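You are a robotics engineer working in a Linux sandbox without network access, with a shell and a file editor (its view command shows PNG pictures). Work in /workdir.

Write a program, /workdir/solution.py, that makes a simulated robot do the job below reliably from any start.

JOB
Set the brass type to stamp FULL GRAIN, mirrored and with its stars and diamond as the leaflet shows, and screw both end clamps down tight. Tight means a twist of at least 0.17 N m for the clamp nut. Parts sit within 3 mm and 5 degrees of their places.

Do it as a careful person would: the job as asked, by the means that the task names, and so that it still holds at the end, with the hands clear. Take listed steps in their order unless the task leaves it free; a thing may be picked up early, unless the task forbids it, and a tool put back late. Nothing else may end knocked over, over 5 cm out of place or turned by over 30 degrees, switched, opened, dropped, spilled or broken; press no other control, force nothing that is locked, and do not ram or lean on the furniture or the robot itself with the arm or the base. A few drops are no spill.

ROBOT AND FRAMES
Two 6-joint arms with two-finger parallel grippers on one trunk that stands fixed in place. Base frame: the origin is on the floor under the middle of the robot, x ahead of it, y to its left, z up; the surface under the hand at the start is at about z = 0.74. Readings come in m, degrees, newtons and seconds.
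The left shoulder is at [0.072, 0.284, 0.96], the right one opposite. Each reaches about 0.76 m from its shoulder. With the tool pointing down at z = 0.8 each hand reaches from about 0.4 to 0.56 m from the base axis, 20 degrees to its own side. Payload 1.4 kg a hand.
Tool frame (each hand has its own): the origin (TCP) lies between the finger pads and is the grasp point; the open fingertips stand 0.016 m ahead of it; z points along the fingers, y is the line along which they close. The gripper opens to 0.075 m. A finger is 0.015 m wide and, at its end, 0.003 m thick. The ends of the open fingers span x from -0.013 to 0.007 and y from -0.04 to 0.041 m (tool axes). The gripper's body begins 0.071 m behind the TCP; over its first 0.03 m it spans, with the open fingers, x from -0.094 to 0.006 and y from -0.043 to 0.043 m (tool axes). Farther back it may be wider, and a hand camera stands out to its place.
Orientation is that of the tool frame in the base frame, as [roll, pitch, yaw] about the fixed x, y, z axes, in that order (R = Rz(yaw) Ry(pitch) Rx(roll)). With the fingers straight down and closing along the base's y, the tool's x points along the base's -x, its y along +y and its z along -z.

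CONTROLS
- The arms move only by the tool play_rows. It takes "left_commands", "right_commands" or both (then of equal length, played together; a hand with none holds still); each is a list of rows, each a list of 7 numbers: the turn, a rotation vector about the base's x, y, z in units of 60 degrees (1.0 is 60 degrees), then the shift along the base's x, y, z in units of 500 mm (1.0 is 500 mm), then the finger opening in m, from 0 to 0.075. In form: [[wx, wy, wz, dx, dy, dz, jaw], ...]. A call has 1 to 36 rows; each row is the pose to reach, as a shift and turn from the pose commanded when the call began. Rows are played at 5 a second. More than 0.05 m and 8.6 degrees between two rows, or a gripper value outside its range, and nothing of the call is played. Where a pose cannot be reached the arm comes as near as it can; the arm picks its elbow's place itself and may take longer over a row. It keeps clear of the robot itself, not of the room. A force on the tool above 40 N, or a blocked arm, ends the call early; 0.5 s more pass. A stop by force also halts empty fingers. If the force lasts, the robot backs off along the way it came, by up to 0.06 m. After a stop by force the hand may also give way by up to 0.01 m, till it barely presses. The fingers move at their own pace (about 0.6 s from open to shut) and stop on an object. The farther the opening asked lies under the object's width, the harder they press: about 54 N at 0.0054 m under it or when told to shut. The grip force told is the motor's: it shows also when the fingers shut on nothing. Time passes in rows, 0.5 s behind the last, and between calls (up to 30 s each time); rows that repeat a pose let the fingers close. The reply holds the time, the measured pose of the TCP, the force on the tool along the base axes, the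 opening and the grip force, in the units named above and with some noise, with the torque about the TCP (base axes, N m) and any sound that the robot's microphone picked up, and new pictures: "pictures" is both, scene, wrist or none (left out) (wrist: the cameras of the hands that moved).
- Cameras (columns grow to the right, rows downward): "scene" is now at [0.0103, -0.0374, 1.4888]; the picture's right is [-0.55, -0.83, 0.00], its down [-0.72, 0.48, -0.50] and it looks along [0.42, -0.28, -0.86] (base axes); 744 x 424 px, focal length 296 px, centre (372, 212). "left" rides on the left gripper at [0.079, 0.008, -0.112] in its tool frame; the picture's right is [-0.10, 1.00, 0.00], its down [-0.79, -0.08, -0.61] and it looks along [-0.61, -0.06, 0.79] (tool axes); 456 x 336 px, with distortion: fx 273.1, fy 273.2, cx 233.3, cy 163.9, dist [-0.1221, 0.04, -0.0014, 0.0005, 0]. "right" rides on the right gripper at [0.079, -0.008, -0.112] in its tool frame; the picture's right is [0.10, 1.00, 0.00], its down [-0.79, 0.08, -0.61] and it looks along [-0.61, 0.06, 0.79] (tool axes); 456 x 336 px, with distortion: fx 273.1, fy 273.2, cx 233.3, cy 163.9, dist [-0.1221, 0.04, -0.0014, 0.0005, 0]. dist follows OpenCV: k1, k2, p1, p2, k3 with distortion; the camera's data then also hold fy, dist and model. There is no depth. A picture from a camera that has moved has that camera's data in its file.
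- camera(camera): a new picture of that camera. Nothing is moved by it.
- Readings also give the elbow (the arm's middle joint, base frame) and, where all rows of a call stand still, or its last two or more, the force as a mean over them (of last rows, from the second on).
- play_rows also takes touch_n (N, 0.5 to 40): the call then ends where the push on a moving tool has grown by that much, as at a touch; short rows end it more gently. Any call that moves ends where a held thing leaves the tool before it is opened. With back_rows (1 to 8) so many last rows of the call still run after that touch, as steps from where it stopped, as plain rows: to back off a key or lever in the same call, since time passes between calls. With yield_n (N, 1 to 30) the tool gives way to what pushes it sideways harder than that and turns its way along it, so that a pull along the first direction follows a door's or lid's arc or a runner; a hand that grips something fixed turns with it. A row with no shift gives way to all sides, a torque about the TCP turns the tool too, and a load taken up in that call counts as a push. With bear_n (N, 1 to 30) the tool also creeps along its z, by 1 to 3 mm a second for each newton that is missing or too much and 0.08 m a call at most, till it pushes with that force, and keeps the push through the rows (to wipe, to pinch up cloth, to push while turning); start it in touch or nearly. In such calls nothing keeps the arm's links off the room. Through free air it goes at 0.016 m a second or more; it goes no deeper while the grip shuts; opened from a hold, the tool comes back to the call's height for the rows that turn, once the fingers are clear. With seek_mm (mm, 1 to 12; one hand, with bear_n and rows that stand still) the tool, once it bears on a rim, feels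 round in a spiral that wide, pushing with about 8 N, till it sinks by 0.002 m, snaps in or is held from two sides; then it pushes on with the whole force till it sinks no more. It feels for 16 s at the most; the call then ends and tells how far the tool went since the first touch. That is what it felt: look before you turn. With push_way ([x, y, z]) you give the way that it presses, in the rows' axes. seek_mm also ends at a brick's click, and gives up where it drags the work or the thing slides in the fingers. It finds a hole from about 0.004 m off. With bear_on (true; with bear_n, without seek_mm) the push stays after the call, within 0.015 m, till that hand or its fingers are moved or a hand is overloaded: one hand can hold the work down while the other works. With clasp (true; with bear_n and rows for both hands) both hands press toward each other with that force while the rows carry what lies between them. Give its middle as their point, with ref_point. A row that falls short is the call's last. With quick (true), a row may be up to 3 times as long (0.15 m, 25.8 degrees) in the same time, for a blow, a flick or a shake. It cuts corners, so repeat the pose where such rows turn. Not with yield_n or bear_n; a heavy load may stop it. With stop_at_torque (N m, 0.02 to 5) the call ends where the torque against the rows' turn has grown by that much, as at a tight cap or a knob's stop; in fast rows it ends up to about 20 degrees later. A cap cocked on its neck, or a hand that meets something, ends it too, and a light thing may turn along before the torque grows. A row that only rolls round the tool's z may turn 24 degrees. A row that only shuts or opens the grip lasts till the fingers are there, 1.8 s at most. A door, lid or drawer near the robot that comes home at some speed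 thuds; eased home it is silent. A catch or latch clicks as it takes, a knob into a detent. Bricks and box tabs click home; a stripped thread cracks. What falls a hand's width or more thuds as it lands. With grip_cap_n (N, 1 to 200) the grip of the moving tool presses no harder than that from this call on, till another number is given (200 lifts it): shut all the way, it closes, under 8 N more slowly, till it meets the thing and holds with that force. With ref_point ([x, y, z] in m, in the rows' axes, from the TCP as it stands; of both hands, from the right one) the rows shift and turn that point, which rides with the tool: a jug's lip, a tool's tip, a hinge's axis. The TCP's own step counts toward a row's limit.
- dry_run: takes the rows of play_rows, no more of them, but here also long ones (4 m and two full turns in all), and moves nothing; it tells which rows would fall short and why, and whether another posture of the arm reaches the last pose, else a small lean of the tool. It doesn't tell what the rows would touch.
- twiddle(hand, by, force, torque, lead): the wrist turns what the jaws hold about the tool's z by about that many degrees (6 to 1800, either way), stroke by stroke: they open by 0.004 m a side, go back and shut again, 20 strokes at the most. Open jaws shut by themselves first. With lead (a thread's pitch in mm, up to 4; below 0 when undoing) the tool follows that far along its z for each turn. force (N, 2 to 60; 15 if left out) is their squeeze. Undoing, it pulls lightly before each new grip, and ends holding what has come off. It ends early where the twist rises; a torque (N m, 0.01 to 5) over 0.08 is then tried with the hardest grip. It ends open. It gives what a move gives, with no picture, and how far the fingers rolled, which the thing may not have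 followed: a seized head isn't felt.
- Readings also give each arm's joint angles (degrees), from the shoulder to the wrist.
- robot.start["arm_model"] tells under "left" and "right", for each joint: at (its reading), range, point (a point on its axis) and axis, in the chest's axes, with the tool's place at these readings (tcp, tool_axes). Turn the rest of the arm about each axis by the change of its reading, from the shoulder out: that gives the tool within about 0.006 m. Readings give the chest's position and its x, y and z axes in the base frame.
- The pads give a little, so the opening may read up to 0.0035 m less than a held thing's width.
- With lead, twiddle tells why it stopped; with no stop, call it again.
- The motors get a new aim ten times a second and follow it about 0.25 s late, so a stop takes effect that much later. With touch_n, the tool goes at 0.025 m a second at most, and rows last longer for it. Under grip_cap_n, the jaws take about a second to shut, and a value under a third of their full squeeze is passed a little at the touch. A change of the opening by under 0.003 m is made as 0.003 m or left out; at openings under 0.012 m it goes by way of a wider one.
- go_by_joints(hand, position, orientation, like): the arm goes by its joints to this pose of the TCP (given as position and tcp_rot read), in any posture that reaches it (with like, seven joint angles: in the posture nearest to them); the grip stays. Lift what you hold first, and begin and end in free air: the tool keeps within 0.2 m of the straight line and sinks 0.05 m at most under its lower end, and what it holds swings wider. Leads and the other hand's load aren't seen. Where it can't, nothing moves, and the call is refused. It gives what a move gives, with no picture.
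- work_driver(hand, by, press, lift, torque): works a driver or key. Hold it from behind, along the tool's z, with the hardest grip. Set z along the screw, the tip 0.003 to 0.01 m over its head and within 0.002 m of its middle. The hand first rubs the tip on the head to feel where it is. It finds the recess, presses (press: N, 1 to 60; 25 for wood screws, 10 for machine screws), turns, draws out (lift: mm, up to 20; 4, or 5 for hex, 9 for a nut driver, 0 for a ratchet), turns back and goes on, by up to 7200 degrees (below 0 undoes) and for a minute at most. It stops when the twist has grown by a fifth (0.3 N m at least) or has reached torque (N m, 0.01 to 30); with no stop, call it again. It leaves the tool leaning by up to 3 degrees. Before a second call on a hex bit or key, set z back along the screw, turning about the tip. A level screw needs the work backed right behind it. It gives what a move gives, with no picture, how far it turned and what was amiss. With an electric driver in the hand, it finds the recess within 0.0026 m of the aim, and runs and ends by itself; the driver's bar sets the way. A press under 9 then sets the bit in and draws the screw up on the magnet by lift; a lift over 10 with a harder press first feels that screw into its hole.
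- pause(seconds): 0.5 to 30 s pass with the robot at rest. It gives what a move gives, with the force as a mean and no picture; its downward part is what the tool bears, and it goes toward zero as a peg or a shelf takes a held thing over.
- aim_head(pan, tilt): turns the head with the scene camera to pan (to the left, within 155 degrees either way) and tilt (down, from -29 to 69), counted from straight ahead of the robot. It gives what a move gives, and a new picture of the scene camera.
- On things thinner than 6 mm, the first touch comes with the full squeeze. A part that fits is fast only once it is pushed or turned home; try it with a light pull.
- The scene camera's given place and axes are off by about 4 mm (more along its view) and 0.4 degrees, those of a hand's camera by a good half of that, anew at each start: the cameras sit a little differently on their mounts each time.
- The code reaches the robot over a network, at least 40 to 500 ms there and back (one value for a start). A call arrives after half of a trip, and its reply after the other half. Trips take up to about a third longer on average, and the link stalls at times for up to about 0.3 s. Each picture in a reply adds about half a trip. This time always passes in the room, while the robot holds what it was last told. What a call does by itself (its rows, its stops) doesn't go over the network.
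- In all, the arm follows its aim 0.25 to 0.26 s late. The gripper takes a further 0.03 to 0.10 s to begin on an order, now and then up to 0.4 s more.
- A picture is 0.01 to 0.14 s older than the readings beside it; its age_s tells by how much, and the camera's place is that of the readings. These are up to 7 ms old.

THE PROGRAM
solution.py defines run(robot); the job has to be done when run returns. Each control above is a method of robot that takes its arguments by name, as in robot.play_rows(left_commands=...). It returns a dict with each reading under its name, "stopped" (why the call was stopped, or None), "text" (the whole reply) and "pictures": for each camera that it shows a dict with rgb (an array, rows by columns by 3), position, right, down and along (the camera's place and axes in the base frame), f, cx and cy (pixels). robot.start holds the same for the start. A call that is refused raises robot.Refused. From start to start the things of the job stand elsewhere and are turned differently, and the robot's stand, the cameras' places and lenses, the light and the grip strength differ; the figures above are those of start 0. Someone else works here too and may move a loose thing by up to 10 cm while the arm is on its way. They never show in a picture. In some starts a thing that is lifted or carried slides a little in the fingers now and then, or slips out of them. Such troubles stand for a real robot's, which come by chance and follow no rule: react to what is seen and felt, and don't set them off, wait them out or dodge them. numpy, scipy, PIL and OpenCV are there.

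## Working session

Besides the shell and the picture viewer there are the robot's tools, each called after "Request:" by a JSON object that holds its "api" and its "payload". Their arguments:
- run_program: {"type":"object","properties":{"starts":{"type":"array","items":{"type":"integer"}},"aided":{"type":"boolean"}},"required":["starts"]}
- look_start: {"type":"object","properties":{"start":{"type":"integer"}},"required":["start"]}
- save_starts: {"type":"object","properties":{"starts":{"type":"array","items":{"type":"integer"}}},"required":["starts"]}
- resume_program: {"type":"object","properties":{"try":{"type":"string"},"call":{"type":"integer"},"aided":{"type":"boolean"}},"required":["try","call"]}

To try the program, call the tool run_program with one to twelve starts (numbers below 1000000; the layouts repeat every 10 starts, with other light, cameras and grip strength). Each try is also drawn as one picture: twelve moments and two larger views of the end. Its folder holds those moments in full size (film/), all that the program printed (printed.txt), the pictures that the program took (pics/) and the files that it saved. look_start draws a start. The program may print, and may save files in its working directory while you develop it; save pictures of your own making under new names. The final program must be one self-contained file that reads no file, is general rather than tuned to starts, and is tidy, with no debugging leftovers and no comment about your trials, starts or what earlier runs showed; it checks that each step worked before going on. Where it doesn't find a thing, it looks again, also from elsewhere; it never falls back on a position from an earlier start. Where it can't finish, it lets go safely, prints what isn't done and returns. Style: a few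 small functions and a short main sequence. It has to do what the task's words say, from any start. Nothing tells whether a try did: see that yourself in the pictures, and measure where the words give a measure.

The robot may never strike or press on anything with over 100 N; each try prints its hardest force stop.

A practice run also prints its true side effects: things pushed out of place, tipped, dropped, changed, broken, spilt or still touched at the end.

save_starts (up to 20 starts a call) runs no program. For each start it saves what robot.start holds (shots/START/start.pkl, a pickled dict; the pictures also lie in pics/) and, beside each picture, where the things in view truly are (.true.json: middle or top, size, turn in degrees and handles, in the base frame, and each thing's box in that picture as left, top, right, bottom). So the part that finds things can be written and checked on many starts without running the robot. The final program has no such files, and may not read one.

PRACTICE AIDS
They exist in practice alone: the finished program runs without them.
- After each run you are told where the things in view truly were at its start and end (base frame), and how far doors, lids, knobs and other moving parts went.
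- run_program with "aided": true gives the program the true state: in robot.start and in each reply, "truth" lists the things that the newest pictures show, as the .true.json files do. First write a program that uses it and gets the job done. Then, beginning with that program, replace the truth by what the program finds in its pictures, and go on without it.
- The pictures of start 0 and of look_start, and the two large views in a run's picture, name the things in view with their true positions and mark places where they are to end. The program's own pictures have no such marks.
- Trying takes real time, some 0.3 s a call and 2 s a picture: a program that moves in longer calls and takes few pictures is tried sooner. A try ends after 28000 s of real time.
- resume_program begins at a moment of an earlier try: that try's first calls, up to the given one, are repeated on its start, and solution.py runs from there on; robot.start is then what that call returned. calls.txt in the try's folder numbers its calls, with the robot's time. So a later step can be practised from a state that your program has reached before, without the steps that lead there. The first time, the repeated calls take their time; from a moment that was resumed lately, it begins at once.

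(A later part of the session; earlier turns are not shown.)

```bash
cd /workdir && cat src/a_base.py src/d_arm.py src/z_dev.py
```

```text
"""Sets FULL GRAIN in the type holder and screws both end clamps down.

Lengths are in mm and angles in degrees; poses are 4 x 4 matrices. The arms' readings are some
degrees off, so a Kalman filter learns their errors, together with the places of the things, from
the edges that the hand cameras see. Every grasp is planned against a model of the table.
"""
import functools
import itertools
from collections import namedtuple

import cv2
import numpy as np
from numpy.linalg import inv, norm
from scipy.ndimage import find_objects, label
from scipy.spatial import ConvexHull
from scipy.spatial.transform import Rotation

TABLE_Z = 740.0


class Trouble(Exception):
    """A step did not work out, and may be tried again."""


class Hopeless(Exception):
    """The job cannot be finished."""


# ---------------------------------------------------------------- poses

def pose(xyz=(0, 0, 0), turn=(0, 0, 0)):
    """The pose with this position and this rotation vector."""
    m = np.eye(4)
    m[:3, :3] = cv2.Rodrigues(np.radians(np.array(turn, float)))[0]
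    m[:3, 3] = xyz
    return m


def six(m):
    """Position and rotation vector of a pose."""
    return np.r_[m[:3, 3], Rotation.from_matrix(m[:3, :3]).as_rotvec(degrees=True)]


def spin(axis, angle):
    """The turn about the x, y or z axis (0, 1, 2), for one angle or for many."""
    a = np.radians(angle)
    m = np.tile(np.eye(4), np.shape(a) + (1, 1))
    i, j = (axis + 1) % 3, (axis + 2) % 3
    m[..., i, i] = m[..., j, j] = np.cos(a)
    m[..., j, i], m[..., i, j] = np.sin(a), -np.sin(a)
    return m


def shift(x=0.0, y=0.0, z=0.0):
    m = np.eye(4)
    m[:3, 3] = x, y, z
    return m


def nudged(m, change):
    """The pose shifted, and turned about its own origin, along the outer axes."""
    out = pose(turn=change[3:]) @ m
    out[:3, 3] = m[:3, 3] + change[:3]
    return out


def between(a, b):
    """The change that nudges pose a to pose b."""
    return np.r_[b[:3, 3] - a[:3, 3], six(b @ inv(a))[3:]]


def apply(m, points):
    return points @ np.swapaxes(m[..., :3, :3], -1, -2) + (m[:3, 3] if m.ndim == 2 else m[..., None, :3, 3])


def heading(m):
    return np.degrees(np.arctan2(m[1, 0], m[0, 0]))


def tilt(m):
    return np.degrees(np.arccos(np.clip(m[2, 2], -1, 1)))


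def far(point, others):
    return all(norm(point - other) > 18 for other in others)


def unit(v):
    return v / (norm(v, axis=-1, keepdims=True) + 1e-12)


# ---------------------------------------------------------------- kinematics

DOWN = spin(1, 180)
AXES = 2, 1, 1, 1, 2, 0
LINKS = [shift(20), shift(z=264) @ spin(1, -90), shift(245, 0, 60), shift(74.1), shift(),
         spin(1, 90) @ shift(44, 0, 166.2)]
LOWEST, HIGHEST = np.array([[-120, -60, 32, -86, -80, -115], [120, 115, 165, 86, 80, 115.0]])


def chain(root, q):
    """The frames of the six joints and, last, that of the tool."""
    frames = [root]
    for k in range(6):
        frames.append(frames[-1] @ spin(AXES[k], q[..., k]) @ LINKS[k])
    return frames


def joints(root, tool):
    """The joint angles for one or many poses of the tool; the elbow is under 15 if out of reach."""
    tool = inv(root) @ tool
    wrist = tool[..., :3, 3] - 44 * tool[..., :3, 0] - 166.2 * tool[..., :3, 2]
    yaw = np.degrees(np.arctan2(wrist[..., 1], wrist[..., 0]))
    hand = spin(2, -yaw) @ tool
    side, pitch = np.arcsin(hand[..., 1, 2]), np.arctan2(-hand[..., 2, 2], hand[..., 0, 2])
    out = np.hypot(wrist[..., 0], wrist[..., 1]) - 20 - 74.1 * np.cos(pitch)
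    up = wrist[..., 2] + 74.1 * np.sin(pitch)
    upper, fore = 264, np.hypot(245, 60)
    bend = np.arccos(np.clip((out ** 2 + up ** 2 - upper ** 2 - fore ** 2) / (2 * upper * fore), -1, 1))
    lift = np.arctan2(out, up) - np.arctan2(fore * np.sin(bend), upper + fore * np.cos(bend))
    elbow = bend + np.arctan2(60, 245)
    rest = spin(2, -np.degrees(side)) @ spin(1, -np.degrees(pitch)) @ hand
    roll = np.arctan2(rest[..., 2, 1], rest[..., 1, 1])
    return np.stack([yaw, *np.degrees([lift, elbow, pitch - lift - elbow + np.pi / 2, side, roll])], -1)


def leeway(q):
    """How far the joints are from the ends of their useful ranges."""
    return np.minimum(q - LOWEST, HIGHEST - q).min(-1)

# ---------------------------------------------------------------- arms

SLACK = [.5, .5, .4, .12, .12, .12]  # What the error model leaves over at one pose.


def read_pose(reply, side):
    m = shift(*np.multiply(reply[side + '_position'], 1000))
    m[:3, :3] = Rotation.from_euler('xyz', reply[side + '_tcp_rot'], degrees=True).as_matrix()
    return m


def camera_pose(picture):
    m = shift(*np.multiply(picture['position'], 1000))
    m[:3, :3] = Rotation.from_matrix(np.c_[picture['right'], picture['down'], picture['along']]).as_matrix()
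    return m


class ArmModel:
    """Tells where an arm's tool and camera truly are, given what its motors read."""

    def __init__(self, belief, side):
        self.belief, self.side, sign = belief, side, 1 if side == 'left' else -1
        self.root = shift(60, 300 * sign, 960)
        self.nominal_mount = shift(79.5, 7.8 * sign, -111.7) @ spin(2, 90 + 5.6 * sign) @ spin(0, -37.7)
        self.root_slots = belief.add([6, 6, 6, .6, .6, .6], [0, 0, 0, 0, -.75, 0])
        self.joint_slots = belief.add([2, 2, 2, 2.5, 3, 4])
        self.sag_slots = belief.add([0, .15, .2, .3, .5, 0], [0, 0, 0, .5, .8, 0])
        self.tool_slots = belief.add([.7, .7, .7, .3, .3, .3])
        self.slack_slots = belief.add(SLACK)
        self.mount_slots = belief.add([2.2, 1.8, 2.5, .25, .25, .25])
        self.slots = np.arange(self.root_slots[0], self.mount_slots[-1] + 1)
        self.usual = belief.x[self.slots], np.sqrt(belief.cov[self.slots, self.slots])

    def forget(self):
        """Drops what has been learnt about the joints."""
        mean, sigma = self.usual
        self.belief.forget(self.slots[:-6], 0, sigma[:-6])
        self.belief.x[self.slots[:-6]] = mean[:-6]

    def loads(self, q):
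        """The torques of the arm's own weight on its joints."""
        frames = chain(self.root, q)
        spots = [frame[..., :3, 3] for frame in frames]
        masses = [(1.3, (spots[1] + spots[2]) / 2), (1.0, (spots[2] + spots[3]) / 2), (.7, spots[4]),
                  (.8, (frames[6] @ shift(-40, 0, -80))[..., :3, 3])]
        torques = np.zeros_like(q)
        for k in range(1, 5):
            moment = sum(np.cross(at - spots[k], (0, 0, -.0098 * mass)) for mass, at in masses[k - 1:])
            torques[..., k] = (moment * frames[k][..., :3, AXES[k]]).sum(-1)
        return torques

    def truth(self, reading):
        """The true pose of the tool at this reading, as a function of the estimates."""
        q = joints(self.root, reading)
        loads = self.loads(q)

        def tool(x):
            bent = q + x[self.joint_slots] + x[self.sag_slots] * loads
            end = chain(nudged(self.root, x[self.root_slots]), bent)[-1] @ nudged(np.eye(4), x[self.tool_slots])
            return nudged(end, x[self.slack_slots])
        return tool

    def angles(self, tool):
        """What the joints read when the tool truly is at one or many poses."""
        x = self.belief.x
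        bent = joints(nudged(self.root, x[self.root_slots]), tool @ inv(nudged(np.eye(4), x[self.tool_slots])))
        q = bent - x[self.joint_slots]
        return q - x[self.sag_slots] * self.loads(q)

    def reading_for(self, tool):
        reading = chain(self.root, self.angles(tool))[-1]
        return reading @ inv(self.truth(reading)(self.belief.x)) @ tool

    def over(self, tool, rise):
        """The pose so much higher; where the joints don't allow that, the arm swings up from its shoulder."""
        if leeway(self.angles(shift(z=rise) @ tool)) > 0:
            return shift(z=rise) @ tool
        shoulder = self.root @ spin(2, self.angles(tool)[0]) @ LINKS[0]
        return shoulder @ spin(1, -np.degrees(rise / norm((tool - shoulder)[:2, 3]))) @ inv(shoulder) @ tool

    def mount(self, x):
        return nudged(self.nominal_mount, x[self.mount_slots])

    def view(self, picture, reading, opening):
        """The picture of the hand's camera, with the gripper masked out."""
        tool = self.truth(reading)
        view = View(self.belief, picture, lambda x: tool(x) @ self.mount(x), self.slots, self)
        view.free[view.cover([(fingers(opening), inv(self.mount(self.belief.x)))], 3)] = 0
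        view.free[240:] = 0
        return view

# ================================================================ development harness
import pickle, time, traceback, os, sys
np.set_printoptions(precision=2, suppress=True, linewidth=200)
DEV = dict(truth={}, n=0, calls=0, log=None, last=None, out='.', pics=True)
def log(*a):
    DEV['log'].write(f"[{DEV['calls']}] " + ' '.join(map(str, a)) + '\n'); DEV['log'].flush()
def tname(n):
    return {'end clamp': 'clamp', 'clamp nut': 'nut', 'star type': 'star', 'diamond type': 'diamond'}.get(n, n[7].upper() if n.startswith('letter') else n)
def truth_pose(t):
    return shift(t['centre'][0] * 1000, t['centre'][1] * 1000, t['foot_top_z'][0] * 1000) @ spin(2, t['yaw'])
class Recorder:
    def __init__(s, robot, old=()):
        s.robot, s.calls, s.old, s.Refused = robot, [], list(old), getattr(robot, 'Refused', RuntimeError)
        s.start = s.old.pop(0)[2] if s.old else robot.start
        s.calls.append(('start', {}, dict(s.start)))
    def __getattr__(s, name):
        def f(**k):
            DEV['calls'] += 1
            if s.old:
                n, k0, r = s.old.pop(0)
                if n != name: raise SystemExit(f'replay mismatch {n} {name} at {DEV["calls"]}')
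            elif s.robot is None: raise SystemExit('end of replay')
            else: r = dict(getattr(s.robot, name)(**k))
            s.calls.append((name, k, r))
            if r.get('truth'): DEV['last'] = r['truth']
            if r.get('stopped'): log('  STOPPED', name, r['stopped'])
            return r
        return f
def overlay(view, things, s=2):
    im = np.clip(view.colour * .6, 0, 1)[:250, :, ::-1] ** (1 / 2.2)
    im = cv2.resize((im * 255).astype(np.uint8), None, fx=s, fy=s, interpolation=cv2.INTER_CUBIC)
    for t in things:
        if t.arm not in (None, view.arm) or t.name in ('chest', 'surroundings'): continue
        P = view.relative(t, t.belief.x)
        for u in edges(view, t.shape, P, view.bodies(things, t))[0]:
            cv2.circle(im, tuple(((u + .5) * s - .5).round().astype(int)), 0, (0, 255, 0) if t.seen else (0, 0, 255), -1)
        m = apply(P, t.shape.middle)
        if m[2] > 30 and t.shape.radius < 40: cv2.putText(im, t.name, tuple(np.int32(view.pixels(m[None])[0] * s + (14, -14))), 0, .5, (255, 0, 0) if t.seen else (0, 0, 255), 1)
    cv2.putText(im, str(DEV['calls']), (4, 16), 0, .6, (0, 0, 255), 2)
    return im
def versus(thing, truths):
    if thing.name not in PARTS: return ''
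    P = thing.arm.tool @ thing.at() if thing.arm else thing.at()
    mid = apply(P, np.array([0, 0, {'nut': 11, 'clamp': 17}.get(thing.name, 11.5)]))
    c = [(norm(d), d, t) for t in truths or () if tname(t['name']) == thing.name for d in [mid - np.multiply(t['centre'], 1000)]]
    if not c: return ''
    _, d, t = min(c, key=lambda c: c[0]); p = PERIOD[thing.name]
    return f"({d[0]:.1f},{d[1]:.1f},{d[2]:.1f},y{(heading(P) - t['yaw'] + p / 2) % p - p / 2:.0f},t{np.degrees(np.arccos(min(1, P[2, 2]))):.0f}/{t['tilt']})"
_observe = Bench.observe
def observe(self, view):
    t0, old = time.process_time(), list(self.things)
    _observe(self, view)
    log('look', view.arm.side, f'{time.process_time() - t0:.1f}s', ' '.join(('+' if t not in old else '') + t.name + ('*' if t.arm else '') + ('' if t.seen else '?') + versus(t, DEV['last']) for t in self.things if t.seen is not None and (t.seen is False or t not in old or t.arm or t.name == 'holder' or DEV.get('all'))),
        *['-' + t.name for t in old if t not in self.things])
    if DEV['pics']: cv2.imwrite(f"{DEV['out']}/o{DEV['calls']:04d}.jpg", overlay(view, self.things))
Bench.observe = observe
def report(job):
    H = job.bench.holder.at()
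    for t in job.bench.things: log(t.name, six(inv(H) @ t.at()))
    for a in job.arms: log(a.side, a.belief.x[a.slots])
RESUME = STOP = None
def checkpoint(job, tag=None):
    B, tag = job.bench, tag or len(job.placed)
    things = [dict(vars(t), belief=None, shape=[k for k, v in SHAPES.items() if v is t.shape][0], arm=t.arm and t.arm.side, base=bool(t.base)) for t in B.things]
    arms = [{k: v for k, v in vars(a).items() if k not in ('belief', 'robot', 'bench', 'reply', 'held')} for a in job.arms]
    pickle.dump((B.belief.x, B.belief.cov, B.hints, things, arms, job.placed, DEV['calls']), open(f"{DEV['out']}/ck{tag}.pkl", 'wb'))
    log('CHECKPOINT', tag)
    if tag == STOP: raise KeyError('stop')
_recover = Job.recover
def recover(job):
    checkpoint(job, f"t{DEV['calls']}")
    _recover(job)
Job.recover = recover
def restore(job):
    if not RESUME: return False
    B = job.bench
    B.belief.x, B.belief.cov, B.hints, things, arms, job.placed, DEV['calls'] = pickle.load(open(f'/workdir/runs/{RESUME[0]}/ck{RESUME[1]}.pkl', 'rb'))
    B.things = []
    for a, d in zip(job.arms, arms): vars(a).update(d)
    for d in things:
        t = Thing.__new__(Thing); vars(t).update(d); t.belief, t.shape = B.belief, SHAPES[t.shape or t.name]; B.things.append(t)
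        if t.arm:
            t.arm = job.arms[t.arm == 'left']; t.arm.held = t
            if t.arm.opening < 2 or 'left the tool' in (job.robot.start.get('stopped') or ''): B.lose(t); t.arm.held = None
    B.holder = B.named('holder')[0]; job.able = [a for a in job.arms if a.calibrated]
    for t in B.things: t.base = B.holder if t.base else None
    if 'experiment' in globals() and not experiment(job): raise KeyError('experiment over')
    if str(RESUME[1]).startswith('t'): _recover(job)
    return True
_run = run
def run(robot, old=()):
    DEV['log'] = open(DEV['out'] + '/out.txt', 'w')
    rec = Recorder(robot, old)
    try: _run(rec)
    except Hopeless as e: log('HOPELESS', e); print('HOPELESS', e)
    except Exception: log(traceback.format_exc()[-700:]); print(traceback.format_exc()[-100:])
    finally:
        if robot is not None: pickle.dump(rec.calls, open('calls.pkl', 'wb'))
```

```bash
cd /workdir && cat src/g_move.py src/b_shapes.py
```

```text
# ---------------------------------------------------------------- moving

class Arm(ArmModel):
    """Moves one arm; all poses are true poses of its tool."""

    def __init__(self, robot, bench, side):
        super().__init__(bench.belief, side)
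        self.robot, self.bench, self.reply, self.jaw, self.held = robot, bench, robot.start, 75, None
        self.home = shift(230, 400 * np.sign(self.root[1, 3]), 990) @ spin(2, 30 * np.sign(self.root[1, 3])) @ DOWN
        self.parked = self.calibrated = False

    @property
    def reading(self):
        return read_pose(self.reply, self.side)

    @property
    def tool(self):
        return self.truth(self.reading)(self.belief.x)

    @property
    def opening(self):
        return self.reply[self.side + '_opening'] * 1000

    @property
    def twist(self):
        return self.reply[self.side + '_ft_torque'][2]

    def note(self, reply):
        """Takes in the reply to a move, and makes sure that all went well."""
        before, self.reply, self.parked = self.reading, reply, False
        moved = between(before, self.reading)
        self.belief.forget(self.slack_slots, np.exp(-(norm(moved[:3]) + 3 * norm(moved[3:])) / 30), SLACK)
        if self.held and self.opening < 1.5:
            self.bench.lose(self.held)
            self.held = None
            raise Trouble('the part slipped out of the fingers')
        if reply['stopped']:
            raise Trouble(reply['stopped'])

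    def play(self, readings, **options):
        """Goes through these readings, with more of them where they lie too far apart for a row."""
        way = []
        for last, this in zip([self.reading, *readings], readings):
            change = between(last, this)
            rows = int(max(norm(change[:3]) / 48, norm(change[3:]) / 8.4)) + 1
            way += [nudged(last, change * (k + 1) / rows) for k in range(rows)]
        changes = [between(self.reading, reading) for reading in way[:36]]
        rows = [np.r_[change[3:] / 60, change[:3] / 500, self.jaw / 1000].tolist() for change in changes]
        self.note(self.robot.play_rows(**{self.side + '_commands': rows}, **options))
        if way[36:]:
            self.play(way[36:], **options)

    def line(self, tool, step=30.0):
        change = between(self.reading, self.reading_for(tool))
        rows = int(max(norm(change[:3]) / step, norm(change[3:]) / 6)) + 1
        self.play([nudged(self.reading, change * (k + 1) / rows) for k in range(rows)])

    def settle(self, tool, within=1.2, tries=5):
        """Goes straight to a pose, and ends with a fading shiver that frees the joints from their friction."""
        for _ in range(tries):
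            change = between(self.reading, self.reading_for(tool))
            if norm(change[:3]) < within and norm(change[3:]) < within:
                break
            change *= max(.65, 1 - 1.3 / (norm(change) + .1))  # The joints tend to overshoot.
            rows = int(max(norm(change[:3]) / 8, norm(change[3:]) / 4)) + 3
            way = [nudged(self.reading, change * (1 - np.cos(np.pi * (k + 1) / rows)) / 2) for k in range(rows)]
            shiver = np.outer(np.linspace(1, 0, 11) * (-1) ** np.arange(11), (.12, .6, -.6, .75, .75, .75))
            self.play([*way, *chain(self.root, joints(self.root, way[-1]) + shiver)[-1]])

    def bear(self, depth, **options):
        """Sinks by up to this depth, till the hand bears down lightly."""
        way = unit(between(self.reading, self.reading_for(shift(z=-10) @ self.tool))[:3])
        self.play([self.reading] * int(min(depth + 8, 36)), bear_n=3, push_way=way.tolist(), **options)

    def follow(self, tools):
        self.play([self.reading_for(tool) for tool in tools])

    def grip(self, jaw):
        self.jaw = min(jaw, 75)
        self.play([self.reading] * 2)

    def outline(self):
        """Points all over the hand and what it holds."""
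        points = hand_points(self.opening, max(self.opening, self.jaw))
        return np.vstack([points, apply(self.held.at(), self.held.shape.corners)]) if self.held else points

    def route(self, tool):
        """The readings along the lowest clear way, by the joints, from over the hand to over a pose; None if there is none."""
        reliefs, points = (Relief(self.bench.things, margin, 34) for margin in (20, 9, 2)), self.outline()
        for relief, via, height in itertools.product(reliefs, ([], [self.home]), range(0, 250, 10)):
            ends = [self.over(end, max(0, TABLE_Z + height - end[2, 3])) for end in (self.tool, tool)]
            corners = self.angles(np.array([ends[0], *via, ends[1]]))
            way = np.vstack([np.linspace(a, b, int(abs(b - a).max() / 2) + 2) for a, b in zip(corners, corners[1:])])
            readings = chain(self.root, way)[-1]
            if all(relief.room(self.truth(one)(self.belief.x), points) > 12 for one in readings):
                return readings

    def travel(self, tool):
        """Goes up, over and down."""
        readings = self.route(tool)
        if readings is None:
            raise Trouble('there is no clear way')
        rise = between(self.reading, readings[0])
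        lift = [nudged(self.reading, rise * k / 6) for k in range(7)]
        if norm(rise[:3]) > 5:
            self.play(spaced(lift))
        self.play(spaced([self.reading, *readings]))
        if norm(between(self.tool, tool)[:3]) > 5:
            self.line(tool)

    def park(self):
        if not self.parked:
            self.travel(self.home)
            self.parked = True

    def look(self):
        view = self.view(self.robot.camera(camera=self.side)['pictures'][self.side], self.reading, self.opening)
        self.bench.observe(view)
        return view

    def measure_mount(self, picture):
        """Learns where the camera sits from the outline of the fingers."""
        view = self.view(picture, self.reading, self.opening)
        tips = Thing(self.belief, 'fingers', np.eye(4), [0] * 6, fingers(self.opening))
        view.balance(np.mgrid[10:440:10, 10:230:10].T.reshape(-1, 2) * 1.0)
        view.free[60:200, 4:-4], view.free[200:], tips.arm = 1, 0, self
        return locate(view, tips, [], .4)

    def vantages(self, point, distances, sides, rows, face=(0, 0, 1)):
        """Merits and poses, best first, from which the camera has a clear view of a face at a point."""
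        tilts, yaws, distance, side, row = np.array(list(itertools.product(
            range(-24, 37, 12), range(0, 360, 15), distances, sides, rows))).T
        aims = apply(self.nominal_mount, unit(np.c_[side, row, np.ones(len(row))]) * distance[:, None])
        tools = spin(2, yaws) @ spin(1, -tilts) @ DOWN
        tools[:, :3, 3] = point - np.einsum('nij,nj->ni', tools[:, :3, :3], aims)
        q, sights = self.angles(tools), (tools @ self.nominal_mount)[:, :3, 3] - point
        merit = (np.minimum(leeway(q), 15) / 2 + 20 * np.minimum(273 * (sights @ face) / distance ** 2, 1.25) - 6 * abs(side)
                 + 10 * row - abs(q - joints(self.root, self.reading)).max(1) / 25)
        order = np.argsort(-merit)
        order = order[leeway(q[order]) > 3]
        bodies = [(thing.shape, shift(*-point) @ thing.at()) for thing in self.bench.things if thing.shape.radius > 50]
        order = order[cast(bodies, sights[order])[0] > 1][:600]
        order = order[Relief(self.bench.things, 25, 34).room(tools[order], hand_points(75, 75)) > 16]
        return [(merit[k], tools[k]) for k in order]


def spaced(readings):
    """Leaves out the readings that aren't needed to keep the rows short enough."""
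    kept = readings[:1]
    for this, following in zip(readings[1:], readings[2:]):
        change = between(kept[-1], following)
        if norm(change[:3]) > 42 or norm(change[3:]) > 7.5:
            kept.append(this)
    return kept[1:] + readings[-1:]

# ---------------------------------------------------------------- shapes

TABLE, DARK, STEEL, FLANK, BRASS, GLYPH, CAP, WOOD, SPARES, PAPER, UNKNOWN = range(11)
# How each stuff shows in the features of a picture: its cool or warm tint, and whether it is also bright.
LOOKS = np.float32([(0, 0), (1, 0), (.3, 0), (.4, 0), (-1, 0), (-1, 1.5), (.9, 1), (-1, .3), (-1, .3), (.8, 0), (0, 0)])
CONTRAST = np.zeros((11, 11, 3), np.float32)  # Colour weights that rise by about 1 from one stuff to the other.
for (_a, _b), _w in {(BRASS, TABLE): (0, 0, 1), (BRASS, STEEL): (0, 0, 1.6), (BRASS, DARK): (-5, 0, 5),
                     (BRASS, GLYPH): (0, 1, 0), (DARK, TABLE): (1.1, .4, -.5), (DARK, STEEL): (.6, .6, .6),
                     (DARK, CAP): (.4, .4, .4), (TABLE, CAP): (-3, 0, 3.4), (STEEL, CAP): (-3, 0, 3.4), (WOOD, TABLE): (-.8, 0, 1.7),
                     (TABLE, PAPER): (-2.5, 0, 2.5), (BRASS, FLANK): (-2, 0, 3), (BRASS, PAPER): (-2, 0, 2.6)}.items():
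    CONTRAST[_a, _b], CONTRAST[_b, _a] = _w, np.negative(_w)


def prism(outline, low, high):
    return np.array([(x, y, z) for z in (low, high) for x, y in outline], float)


def box(xs, ys, zs):
    return np.array(list(itertools.product(xs, ys, zs)), float)


def ring(x, y, radius, corners=16):
    a = np.arange(corners) * 2 * np.pi / corners
    return np.c_[x + radius * np.cos(a), y + radius * np.sin(a)]


class Shape:
    """Convex solids (corners, stuff), held by the first, and level outlines on them (outline, height, stuff inside, outside)."""

    def __init__(self, solids, marks=(), step=2.0):
        self.solids, self.marks = [corners for corners, _ in solids], marks
        self.stuff = np.array([stuff for _, stuff in solids])
        self.corners = np.vstack(self.solids)
        self.middle = (self.corners.min(0) + self.corners.max(0)) / 2
        self.radius = norm(self.corners - self.middle, axis=1).max()
        hulls = [ConvexHull(corners) for corners in self.solids]
        faces = [np.unique(hull.equations.round(5), axis=0) for hull in hulls]
        self.planes = np.array([np.resize(f, (max(map(len, faces)), 4)) for f in faces])
        lines = [(*line, k, self.stuff[k], -1) for k, hull in enumerate(hulls) for line in self.creases(hull)]
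        for outline, z, inner, outer in marks:
            way = np.sign(cv2.contourArea(np.float32(outline), True))
            corners = np.c_[outline, np.full(len(outline), z)]
            for a, b in zip(corners, np.roll(corners, -1, 0)):
                out = unit(np.cross(b - a, (0, 0, way)))
                lines.append((a, b, out * 1e-6 + (0, 0, 1), out * 1e-6 - (0, 0, 1), -1, inner, outer))
        samples = [(a + (b - a) * (k + .5) / n, unit(b - a), *rest) for a, b, *rest in lines
                   for n in [max(1, int(norm(b - a) / step))] for k in range(n)]
        self.at, self.along, self.face1, self.face2, self.owner, self.inner, self.outer = map(np.array, zip(*samples))

    @staticmethod
    def creases(hull):
        for k, (facet, others) in enumerate(zip(hull.simplices, hull.neighbors)):
            for opposite, other in enumerate(others):
                one, two = hull.equations[[k, other], :3]
                if other > k and one @ two < 0.999:
                    yield *hull.points[np.delete(facet, opposite)], one, two

    def hits(self, eye, rays):
        """For each ray and solid, at how many ray lengths the ray enters it."""
        slope = (rays @ self.planes[..., :3].reshape(-1, 3).T).reshape(len(rays), *self.planes.shape[:2])
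        steps = -(self.planes[..., :3] @ eye + self.planes[..., 3]) / (slope + 1e-12)
        enter, leave = np.where(slope < 0, steps, -np.inf).max(2), np.where(slope < 0, np.inf, steps).min(2)
        return np.where((enter < leave) & (enter > 0), enter, np.inf)

    def laid(self, up):
        """The pose in which it lies on the table, over the origin, with this direction of its own upward."""
        turn = spin(1, -np.degrees(np.arctan2(np.hypot(*up[:2]), up[2]))) @ spin(2, -np.degrees(np.arctan2(up[1], up[0])))
        return shift(*-apply(turn, self.middle)[:2], TABLE_Z - apply(turn, self.corners)[:, 2].min()) @ turn

    def resting(self, place):
        """The pose in which it lies on the face that is lowest at this pose."""
        ups = -ConvexHull(self.corners).equations[:, :3].round(6) + 0.0
        return self.laid(ups[np.argmax(ups @ place[2, :3])])

    def distance(self, points):
        """About how far the points lie outside the shape."""
        return (points @ self.planes[..., :3].reshape(-1, 3).T + self.planes[..., 3].ravel()).reshape(
            len(points), *self.planes.shape[:2]).max(2).min(1)


# Width of each type, and its sign as it prints (outlines in 0.096 mm, holes after a bar).
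TYPES = {
    'star': (12, '0,54 12,21 47,27 24,0 47,-27 12,-21 0,-54 -12,-21 -47,-27 -24,0 -47,27 -12,21'),
    'diamond': (9, '0,52 33,0 0,-52 -33,0'),
    'F': (13, '-52,-70 -52,70 52,70 52,47 -23,47 -23,4 50,4 50,-19 -23,-19 -23,-70'),
    'U': (14, '-61,70 -32,70 -32,-16 -24,-40 0,-49 24,-40 32,-16 32,70 61,70 61,-17 53,-47 32,-66 0,-72 '
              '-32,-66 -53,-47 -61,-17'),
    'L': (13, '-52,70 -23,70 -23,-47 52,-47 52,-70 -52,-70'),
    'G': (15, '64,34 48,60 4,72 -35,64 -60,39 -68,0 -60,-39 -35,-64 4,-72 40,-66 68,-48 68,4 6,4 6,-18 42,-18 '
              '42,-37 4,-49 -28,-36 -39,0 -28,36 4,49 27,43 38,27'),
    'R': (16, '-64,-70 -64,70 10,70 37,65 54,49 59,27 52,3 27,-12 64,-70 31,-70 -1,-16 -35,-16 -35,-70|'
              '-35,6 7,6 24,12 29,26 24,41 6,47 -35,47'),
    'A': (16, '-68,-70 -17,70 17,70 68,-70 39,-70 26,-34 -26,-34 -39,-70|-19,-12 0,48 19,-12'),
    'I': (8, '-15,-70 -15,70 15,70 15,-70'),
    'N': (14, '-60,-70 -60,70 -26,70 34,-38 34,70 60,70 60,-70 26,-70 -34,38 -34,-70'),
    'E': (14, '-57,-70 -57,70 53,70 53,47 -28,47 -28,12 47,12 47,-10 -28,-10 -28,-47 57,-47 57,-70'),
    'T': (15, '-60,70 60,70 60,47 15,47 15,-70 -15,-70 -15,47 -60,47'),
    'O': (16, '0,72 37,64 61,39 70,0 61,-39 37,-64 0,-72 -37,-64 -61,-39 -70,0 -61,39 -37,64|'
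              '0,49 30,36 40,0 30,-36 0,-49 -30,-36 -40,0 -30,36')}
TEXT = ['star', *'FULL', 'diamond', *'GRAIN', 'star']
TYPE_HEIGHT, SHOULDER = 23.0, 21.3
BASE_TOP, FLOOR, WALL_TOP, CHANNEL_END, STUD, STUD_TOP = 12.0, 34.0, 42.0, 79.3, 118.0, 33.5
FOOT, HOLE, THREAD_TOP, SLIDE = 6.0, 13.0, 24.0, 11.0
PAD_FRONT, PAD_BACK, TIP = 7.0, -3.5, 16.0


def glyph(name):
    """The mirrored outlines of a sign, as seen on its type from above."""
    return [np.array([p.split(',') for p in loop.split()], float) * (-.096, .096) for loop in TYPES[name][1].split('|')]


def type_shape(name):
    half = TYPES[name][0] / 2
    return Shape([(box((-half, half), (-10, 10), (0, SHOULDER)), BRASS)],
                 [(loop, TYPE_HEIGHT, *((BRASS, GLYPH) if k else (GLYPH, BRASS))) for k, loop in enumerate(glyph(name))])


def holder_shape():
    solids = [(box((-137.7, 137.7), (-29.7, 29.7), (0, BASE_TOP)), DARK)]
    for ys, top in ((-10.5, 10.5), FLOOR), ((-16.4, -10.5), WALL_TOP), ((10.5, 16.4), WALL_TOP):
        solids += [(box((-CHANNEL_END, CHANNEL_END), ys, zs), stuff)
                   for zs, stuff in (((BASE_TOP, top - .2), FLANK), ((top - .2, top), STEEL))]
    solids += [(prism(ring(x, 0, 3, 10), BASE_TOP, STUD_TOP), STEEL) for x in (-STUD, STUD)]
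    return Shape(solids, [(ring(x, y, 3.5, 8), BASE_TOP + 1, STEEL, DARK) for x in (-68, 68) for y in (-24, 24)], step=3)


def nut_shape(disc=None, hole=None):
    """A nut shines where it faces up: on a disc round its hole, at these heights, or else on the x side of its barrels."""
    barrels = (12.2, 10, 22), (6, 0, 10)
    solids = [(prism(ring(0, 0, radius), *ends), STEEL) for radius, *ends in barrels]
    if disc:
        return Shape(solids, [(ring(0, 0, 11.8), disc, CAP, TABLE), (ring(0, 0, 3.3, 24), hole, DARK, CAP)])
    return Shape(solids + [(prism([ring(0, 0, radius + out)[k + i] for out in (.2, -.3) for i in (0, 1)], low - .1, high + .1), CAP)
                           for radius, low, high in barrels for k in range(-2, 2)])


def finger_solids(side, opening):
    """A finger in the tool frame: its pointed end and its thick root."""
    levels = [(TIP, PAD_BACK, 0, 2.85), (-11, -28.3, .3, 7.6), (-60, -107, 5.5, 28)]
    rings = [box((PAD_FRONT, back), side * (opening / 2 + np.array(ys)), (z,)) for z, back, *ys in levels]
    return [np.vstack(rings[:2]), np.vstack(rings[1:])]


def fingers(opening):
    return Shape([pair for side in (1, -1) for pair in zip(finger_solids(side, opening), (DARK, UNKNOWN))], step=1.5)


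@functools.cache
def hand_points(shut, opened):
    """Points all over the hand, with the room that its fingers sweep between two openings."""
    points = [(x, side * y, z) for z in (16, 14, 12, 9, 6, 3, 0, -4, -8, -13, -19, -26, -35, -46) for side in (1, -1)
              for back, thick in [[np.interp(z, (-46, -11, TIP), ends) for ends in ((-85, -28.3, PAD_BACK), (22, 7.6, 2.85))]]
              for x in np.linspace(back, PAD_FRONT, 4 + (16 - z) // 8) for y in np.linspace(shut / 2, opened / 2 + thick, 3)]
    return np.vstack([points, box(np.linspace(-98, 10, 7), np.linspace(-62, 62, 8), (-55, -105)),
                      apply(shift(85, 0, -118) @ spin(1, -38), box((-22, 0, 22), (-26, -9, 9, 26), (-22, -7, 7, 22))),
                      box((20, 35, 50), (-10, 10), [-95]), box((-85, -44, -3), (-40, 0, 40), (-170, -240))])


SHAPES = {name: type_shape(name) for name in TYPES}
SHAPES['holder'] = holder_shape()
SHAPES['clamp'] = Shape([(box((-25, -21), (-11, 11), (FOOT, 34)), DARK), (box((-25, 25), (-11, 11), (0, FOOT)), DARK)])
SHAPES['upturned clamp'] = Shape([(solid, DARK) for solid in SHAPES['clamp'].solids[::-1]])
SHAPES['nut'] = nut_shape(22, 22)
SHAPES['upturned nut'] = nut_shape(10, 0)
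SHAPES['lying nut'] = nut_shape()
SHAPES['board'] = Shape([(box((-82, 82), (-85, 85), (0, 13)), WOOD), (box((-73, 73), (-76, 76), (13, 32)), SPARES)], step=5)
SHAPES['leaflet'] = Shape([(box((-212, 212), (y, y + 19), (-3, 0)), PAPER if y < 80 else UNKNOWN) for y in range(0, 300, 19)],
                          [(box(xs, ys, [0])[[0, 1, 3, 2], :2], 0, BRASS, PAPER) for xs, ys in (
                              ((-77, -24), (180, 207)), ((22, 80), (182, 204)), ((-64, 14), (74, 85)), ((88, 168), (57, 69)))], step=8)
SHAPES['chest'] = Shape([(box((-150, 162), (-420, 420), (0, 160)), UNKNOWN)], step=500)
SHAPES['surroundings'] = Shape([(box(*sides), UNKNOWN) for sides in (
    ((-900, -385), (-120, 130), (0, 80)), ((-900, -385), (130, 600), (0, 255)), ((570, 900), (-600, 600), (0, 255)))], step=500)
PARTS = TEXT + ['clamp', 'nut'] * 2
PERIOD = dict.fromkeys(SHAPES, 360) | dict.fromkeys(['star', 'diamond', *'INO'], 180) | {'nut': 15, 'upturned nut': 15}  # Of the symmetry.
# How clamps and nuts can come to rest: the shape that they show, and which direction of it points up.
POSTURES = [('clamp', (0, 0, 1)), ('clamp', (0, 1, 0)), ('clamp', (0, -1, 0)), ('upturned clamp', (1, 0, 0)),
            ('upturned clamp', (-28, 0, -46)), ('nut', (0, 0, 1)), ('lying nut', (1, 0, 0)), ('upturned nut', (0, 0, -1))]
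```

```bash
cd /workdir && grep -E "EXP|TROUBLE|HOPELESS|PLAN|STOPPED|down" runs/046_start120/out.txt | sed -n 16,200p | cut -c1-220
```

```text
[536] PLAN clamp right merit 0.52 width 22 tilt 0 0 [-17.   0.  39.] final
[575] TROUBLE the clamp cannot be brought over its place
[584] set down [ 0.79 -0.29 -0.56  0.04 -0.13 -0.16]
[587] PLAN clamp right merit 0.52 width 22 tilt 0 0 [-17.   0.  39.] final
[625] TROUBLE the clamp cannot be brought over its place
[634] set down [-1.57  1.93 -1.03  0.02 -0.01 -0.11]
[637] PLAN clamp right merit 0.54 width 22 tilt 4 4 [-17.79   0.    37.18] final
[660] EXP bear [ 2.51  0.37 16.27  0.07 -0.03 -0.18] [0.3, 0.1, 3.6]
[662] EXP seek [ 4.16 -0.48 16.33 -0.64 -0.13 -0.21] [-2.0, -0.1, 4.2] 17 ([0.495, -0.241, 0.799], 44.0, 1) 
[675] EXP bear [ 0.07  3.31  7.85  0.06 -0.04 -0.05] [2.8, 1.0, 4.6]
[676]   STOPPED play_rows stopped in row 2 (right hand): it sank and bears again, or is held from two sides; the commanded pose is now the measured one
[676] EXP stopped in row 2 (right hand): it sank and bears again, or is held from two sides; the commanded pose is now the measured one
[677] EXP seek [ 0.63 -0.8   2.57  0.29 -1.13  0.04] [2.9, 1.2, 3.9] 10 ([0.498, -0.237, 0.786], 45.0, 3) stopped in row 2 (right hand): it sank and bears again, or is held from two sides; the commanded pose is now the m
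[682] EXP bear [-1.89 -2.35  6.63  0.08 -0.03  0.04] [1.2, 0.1, 3.0]
[689] EXP bear [ 0.68 -1.34  1.87  0.26  0.17  0.09] [2.4, -0.2, 4.7]
[696] down [-1.03  0.13  6.07  0.18  0.11  0.1 ] [-3.1, -0.6, 4.5]
[699] PLAN nut right merit 1.10 width 24 tilt 0 0 [-0. -0. 26.] final
[722] EXP bear [ 3.35  0.06 16.33  0.05 -0.09 -0.06] [0.8, 0.0, 3.7]
[724] EXP seek [ 0.21 -9.09 17.2  -0.63 -0.45  0.23] [-3.6, 0.9, -0.3] 7 ([0.334, -0.388, 0.791], -20.0, 1) 
[747] EXP bear [ 1.18 -0.04 18.2  -0.31 -0.37  0.18] [-0.8, -0.1, 3.1]
[749] EXP seek [-2.58 -4.54 17.51 -0.8  -0.42  0.44] [-1.6, 0.8, 0.0] 7 ([0.34, -0.39, 0.791], -19.0, 2) 
[754] EXP bear [-2.6  -6.04 11.46 -1.05 -0.38  0.18] [0.4, -1.4, 4.2]
[755]   STOPPED play_rows stopped in row 2 (right hand): it sank and bears again, or is held from two sides; the commanded pose is now the measured one
[755] EXP stopped in row 2 (right hand): it sank and bears again, or is held from two sides; the commanded pose is now the measured one
[756] EXP seek [-14.29   7.     0.58  -0.13  -0.61   0.27] [-0.9, 0.5, 1.6] 17 ([0.356, -0.389, 0.773], -19.0, 2) stopped in row 2 (right hand): it sank and bears again, or is held from two sides; the commanded pose is n
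[761] EXP bear [ 0.5  -2.04 11.71 -0.04  0.21  0.31] [1.4, -0.6, 4.3]
[762]   STOPPED play_rows stopped in row 2 (right hand): it sank and bears again, or is held from two sides; the commanded pose is now the measured one
[762] EXP stopped in row 2 (right hand): it sank and bears again, or is held from two sides; the commanded pose is now the measured one
[763] EXP seek [ -0.25 -10.66   3.36   0.    -0.15   0.47] [0.0, 1.3, 0.8] 10 ([0.334, -0.387, 0.776], -19.0, 2) stopped in row 2 (right hand): it sank and bears again, or is held from two sides; the commanded pose is no
[770] down [ 1.29 -0.87 11.87  0.02 -0.15  0.02] [-0.7, 0.3, 4.8]
[778] down [-0.02 -0.62  1.51 -0.04  0.13  0.15] [0.5, -0.8, 4.6]
[781] PLAN nut right merit 1.04 width 24 tilt 20 20 [-1.54  0.   26.08] [  25.   -100.     -0.07   -0.05    0.11  134.64]
[803] set down [-1.16 -1.01 -1.04 -0.01  0.02 -0.19]
[806] PLAN nut right merit 1.10 width 24 tilt 0 0 [-0.  0. 26.] final
[838] EXP bear [ 1.82  0.03 19.05 -0.05  0.29 -0.18] [1.4, 1.2, 4.6]
[840] EXP seek [16.66 -6.39 16.26 -0.51 -3.4   0.52] [2.4, -0.6, 4.9] 17 ([0.492, -0.235, 0.788], 67.0, 4) 
[863] TROUBLE the nut cannot be brought over its place
[872] set down [-0.71 -0.31  3.01  0.09 -0.12 -0.  ]
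[875] PLAN nut right merit 1.10 width 24 tilt 0 0 [-0.  0. 26.] final
[908] EXP bear [ 1.72 -0.76 18.96  0.11  0.12 -0.09] [-2.5, 0.8, 3.7]
[909]   STOPPED play_rows stopped in row 2 (right hand): it sank and bears again, or is held from two sides; the commanded pose is now the measured one
[909] EXP stopped in row 2 (right hand): it sank and bears again, or is held from two sides; the commanded pose is now the measured one
[910] EXP seek [  5.07 -15.94   9.2   -0.02  -2.35   0.45] [1.5, 1.1, -0.1] 10 ([0.493, -0.22, 0.781], 67.0, 3) stopped in row 2 (right hand): it sank and bears again, or is held from two sides; the commanded pose is now
[921] EXP bear [-0.08  1.26 12.25  0.06  0.18 -0.12] [-0.4, -0.1, 3.0]
[923] EXP seek [-0.83 -0.44  9.8  -0.07 -2.2   0.25] [-6.5, -2.5, 2.1] 17 ([0.508, -0.227, 0.781], 66.0, 3) 
[930] EXP bear [-2.84 -1.95 12.5   0.13  0.36 -0.13] [-0.8, -0.6, 3.8]
[932] EXP seek [ 0.68 -0.85  9.87  0.59  3.69 -0.81] [5.0, -0.9, 6.1] 17 ([0.506, -0.229, 0.782], 65.0, 4) 
[943] EXP bear [ 1.21 -1.94 12.63  0.15  0.11 -0.03] [2.2, -0.2, 5.3]
[945] EXP seek [-0.29  0.01  9.69 -1.53 -2.4   0.35] [-5.5, -0.8, 2.3] 17 ([0.508, -0.228, 0.781], 66.0, 4) 
[954] down [-0.81 -0.2   9.41 -0.07  0.18 -0.03] [-0.8, -0.1, 4.1]
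[960] down [ 0.02 -0.08  9.64  0.08  0.09 -0.1 ] [-1.9, -0.1, 3.6]
[968] down [ 0.26 -0.15  9.51 -0.05  0.27 -0.  ] [-3.2, -1.1, 4.4]
[974] down [ 0.11  0.18  9.9  -0.1  -0.12  0.02] [1.5, 0.5, 4.5]
[976] TROUBLE the nut does not go down into its place
[984] set down [-1.06  0.73  3.66  0.02 -0.19 -0.13]
[987] PLAN nut right merit 1.10 width 24 tilt 0 0 [-0.  0. 26.] final
[1011] EXP bear [ 2.63 -0.53 11.74 -0.06  0.06  0.16] [1.0, 1.1, 3.9]
[1013] EXP seek [-0.33  1.37  8.32 -1.06 -1.36  0.17] [-4.7, -0.2, 3.7] 17 ([0.508, -0.228, 0.781], 64.0, 2) 
[1020] EXP bear [ 0.07  3.56 11.91  0.24  0.24 -0.09] [1.0, -0.6, 2.9]
[1022] EXP seek [ 0.29 -0.98  9.03  1.92  2.1  -0.27] [3.5, -1.5, 6.2] 17 ([0.506, -0.228, 0.781], 63.0, 3) 
[1031] EXP bear [-2.65 -1.76 11.94 -0.03 -0.06 -0.07] [3.0, -0.5, 5.9]
[1033] EXP seek [ 0.7  -0.45  9.32  0.67  3.3  -0.65] [6.1, -0.1, 5.7] 17 ([0.507, -0.229, 0.782], 62.0, 4) 
[1044] EXP bear [ 0.3  -1.11  8.78  0.26  0.11 -0.05] [-0.3, -0.5, 2.4]
[1046] EXP seek [ 0.04 -0.7   9.58  0.4   0.57 -0.84] [4.2, -0.1, 4.1] 17 ([0.507, -0.228, 0.781], 62.0, 1) 
[1057] down [-0.58 -0.25  8.56  0.23  0.11  0.11] [0.7, -0.3, 3.9]
[1063] down [-0.72 -0.12  9.31  0.1   0.37  0.08] [2.8, 0.4, 5.1]
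[1069] down [ 0.84  0.17  9.07  0.35  0.32 -0.1 ] [-1.1, -0.1, 4.4]
[1075] down [ 0.58 -0.28  9.02  0.11  0.19  0.15] [-0.3, -0.3, 3.1]
[1077] TROUBLE the nut does not go down into its place
[1085] set down [ 0.87  0.45  3.13  0.03  0.12 -0.09]
[1088] PLAN nut right merit 1.10 width 24 tilt 0 0 [-0.  0. 26.] final
[1115] EXP bear [ 2.77 -1.08 12.04  0.1   0.09  0.09] [2.6, 0.8, 4.9]
[1117] EXP seek [ 0.51  2.16  8.   -2.02  2.89 -0.71] [3.5, 3.9, 5.9] 17 ([0.508, -0.229, 0.781], 61.0, 5) 
[1126] EXP bear [ 1.01  2.08 12.14  0.22 -0.12  0.07] [-0.4, 0.7, 4.4]
[1128] EXP seek [-0.12 -0.77  9.01  2.07  2.67 -0.43] [1.4, -1.5, 5.6] 17 ([0.507, -0.228, 0.781], 61.0, 3) 
[1135] EXP bear [-1.63 -1.82 12.3   0.18  0.    0.17] [-0.4, -0.7, 4.6]
[1136]   STOPPED play_rows stopped in row 2 (right hand): it sank and bears again, or is held from two sides; the commanded pose is now the measured one
[1136] EXP stopped in row 2 (right hand): it sank and bears again, or is held from two sides; the commanded pose is now the measured one
[1137] EXP seek [-9.56  0.1   6.47 -0.16  0.09  0.13] [-0.6, -0.2, 1.7] 10 ([0.514, -0.221, 0.779], 61.0, 2) stopped in row 2 (right hand): it sank and bears again, or is held from two sides; the commanded pose is now th
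[1144] EXP bear [ 2.34 -2.67 12.31 -0.03 -0.06  0.04] [-2.1, -1.2, 2.8]
[1146] EXP seek [ 2.63 -7.36  7.58 -2.34  2.15 -0.83] [3.7, 3.4, 5.1] 17 ([0.501, -0.223, 0.781], 60.0, 5) 
[1157] down [ 0.15 -0.37  8.33  0.27  0.16  0.09] [-0.2, -0.6, 2.8]
[1163] down [-0.01 -0.82  8.27  0.26  0.13 -0.06] [-3.4, 0.5, 2.9]
[1171] down [-0.7  -0.19  7.87 -0.35 -0.11 -0.08] [0.9, 1.0, 4.4]
[1177] down [-0.13  0.44  7.24  0.02  0.08 -0.02] [-2.0, 0.1, 3.0]
[1179] TROUBLE the nut does not go down into its place
[1187] set down [ 0.45  1.46  3.55  0.44  0.28 -0.37]
[1215] PLAN nut right merit 1.10 width 24 tilt 0 0 [-0.  0. 26.] final
[1236] EXP bear [ 3.33 -0.25 10.38  0.03  0.01  0.02] [-0.8, -0.8, 3.4]
[1237]   STOPPED play_rows stopped in row 2 (right hand): it sank and bears again, or is held from two sides; the commanded pose is now the measured one
[1237] EXP stopped in row 2 (right hand): it sank and bears again, or is held from two sides; the commanded pose is now the measured one
[1238] EXP seek [-1.15  0.5   6.02 -0.18 -0.69 -0.11] [-0.3, 0.0, 1.5] 9 ([0.508, -0.228, 0.78], 61.0, 2) stopped in row 2 (right hand): it sank and bears again, or is held from two sides; the commanded pose is now the m
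[1245] EXP bear [ 0.66  3.15 10.86  0.02  0.15 -0.06] [1.4, 0.9, 4.1]
[1246]   STOPPED play_rows stopped in row 2 (right hand): it sank and bears again, or is held from two sides; the commanded pose is now the measured one
[1246] EXP stopped in row 2 (right hand): it sank and bears again, or is held from two sides; the commanded pose is now the measured one
[1247] EXP seek [-0.27 -0.6   5.85  0.37  0.12  0.33] [0.5, 0.0, 1.5] 9 ([0.507, -0.227, 0.779], 61.0, 2) stopped in row 2 (right hand): it sank and bears again, or is held from two sides; the commanded pose is now the m
[1254] EXP bear [-1.82 -1.81 11.02  0.1   0.16 -0.05] [-2.2, -0.2, 4.2]
[1255]   STOPPED play_rows stopped in row 2 (right hand): it sank and bears again, or is held from two sides; the commanded pose is now the measured one
[1255] EXP stopped in row 2 (right hand): it sank and bears again, or is held from two sides; the commanded pose is now the measured one
[1256] EXP seek [  4.39 -10.06   5.48   0.29   0.03   0.03] [0.7, 0.5, 2.0] 12 ([0.497, -0.223, 0.779], 61.0, 2) stopped in row 2 (right hand): it sank and bears again, or is held from two sides; the commanded pose is no
[1265] EXP bear [ 2.11 -1.31 11.43  0.26  0.04  0.09] [-0.4, -0.3, 4.0]
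[1266]   STOPPED play_rows stopped in row 2 (right hand): it sank and bears again, or is held from two sides; the commanded pose is now the measured one
[1266] EXP stopped in row 2 (right hand): it sank and bears again, or is held from two sides; the commanded pose is now the measured one
[1267] EXP seek [ 0.03  0.87  6.03 -1.   -0.57 -0.38] [0.9, -0.4, 2.0] 10 ([0.508, -0.228, 0.779], 60.0, 3) stopped in row 2 (right hand): it sank and bears again, or is held from two sides; the commanded pose is now the
[1274] down [ 0.29  0.43  4.52  0.01  0.03 -0.17] [-2.7, -1.0, 4.1]
```

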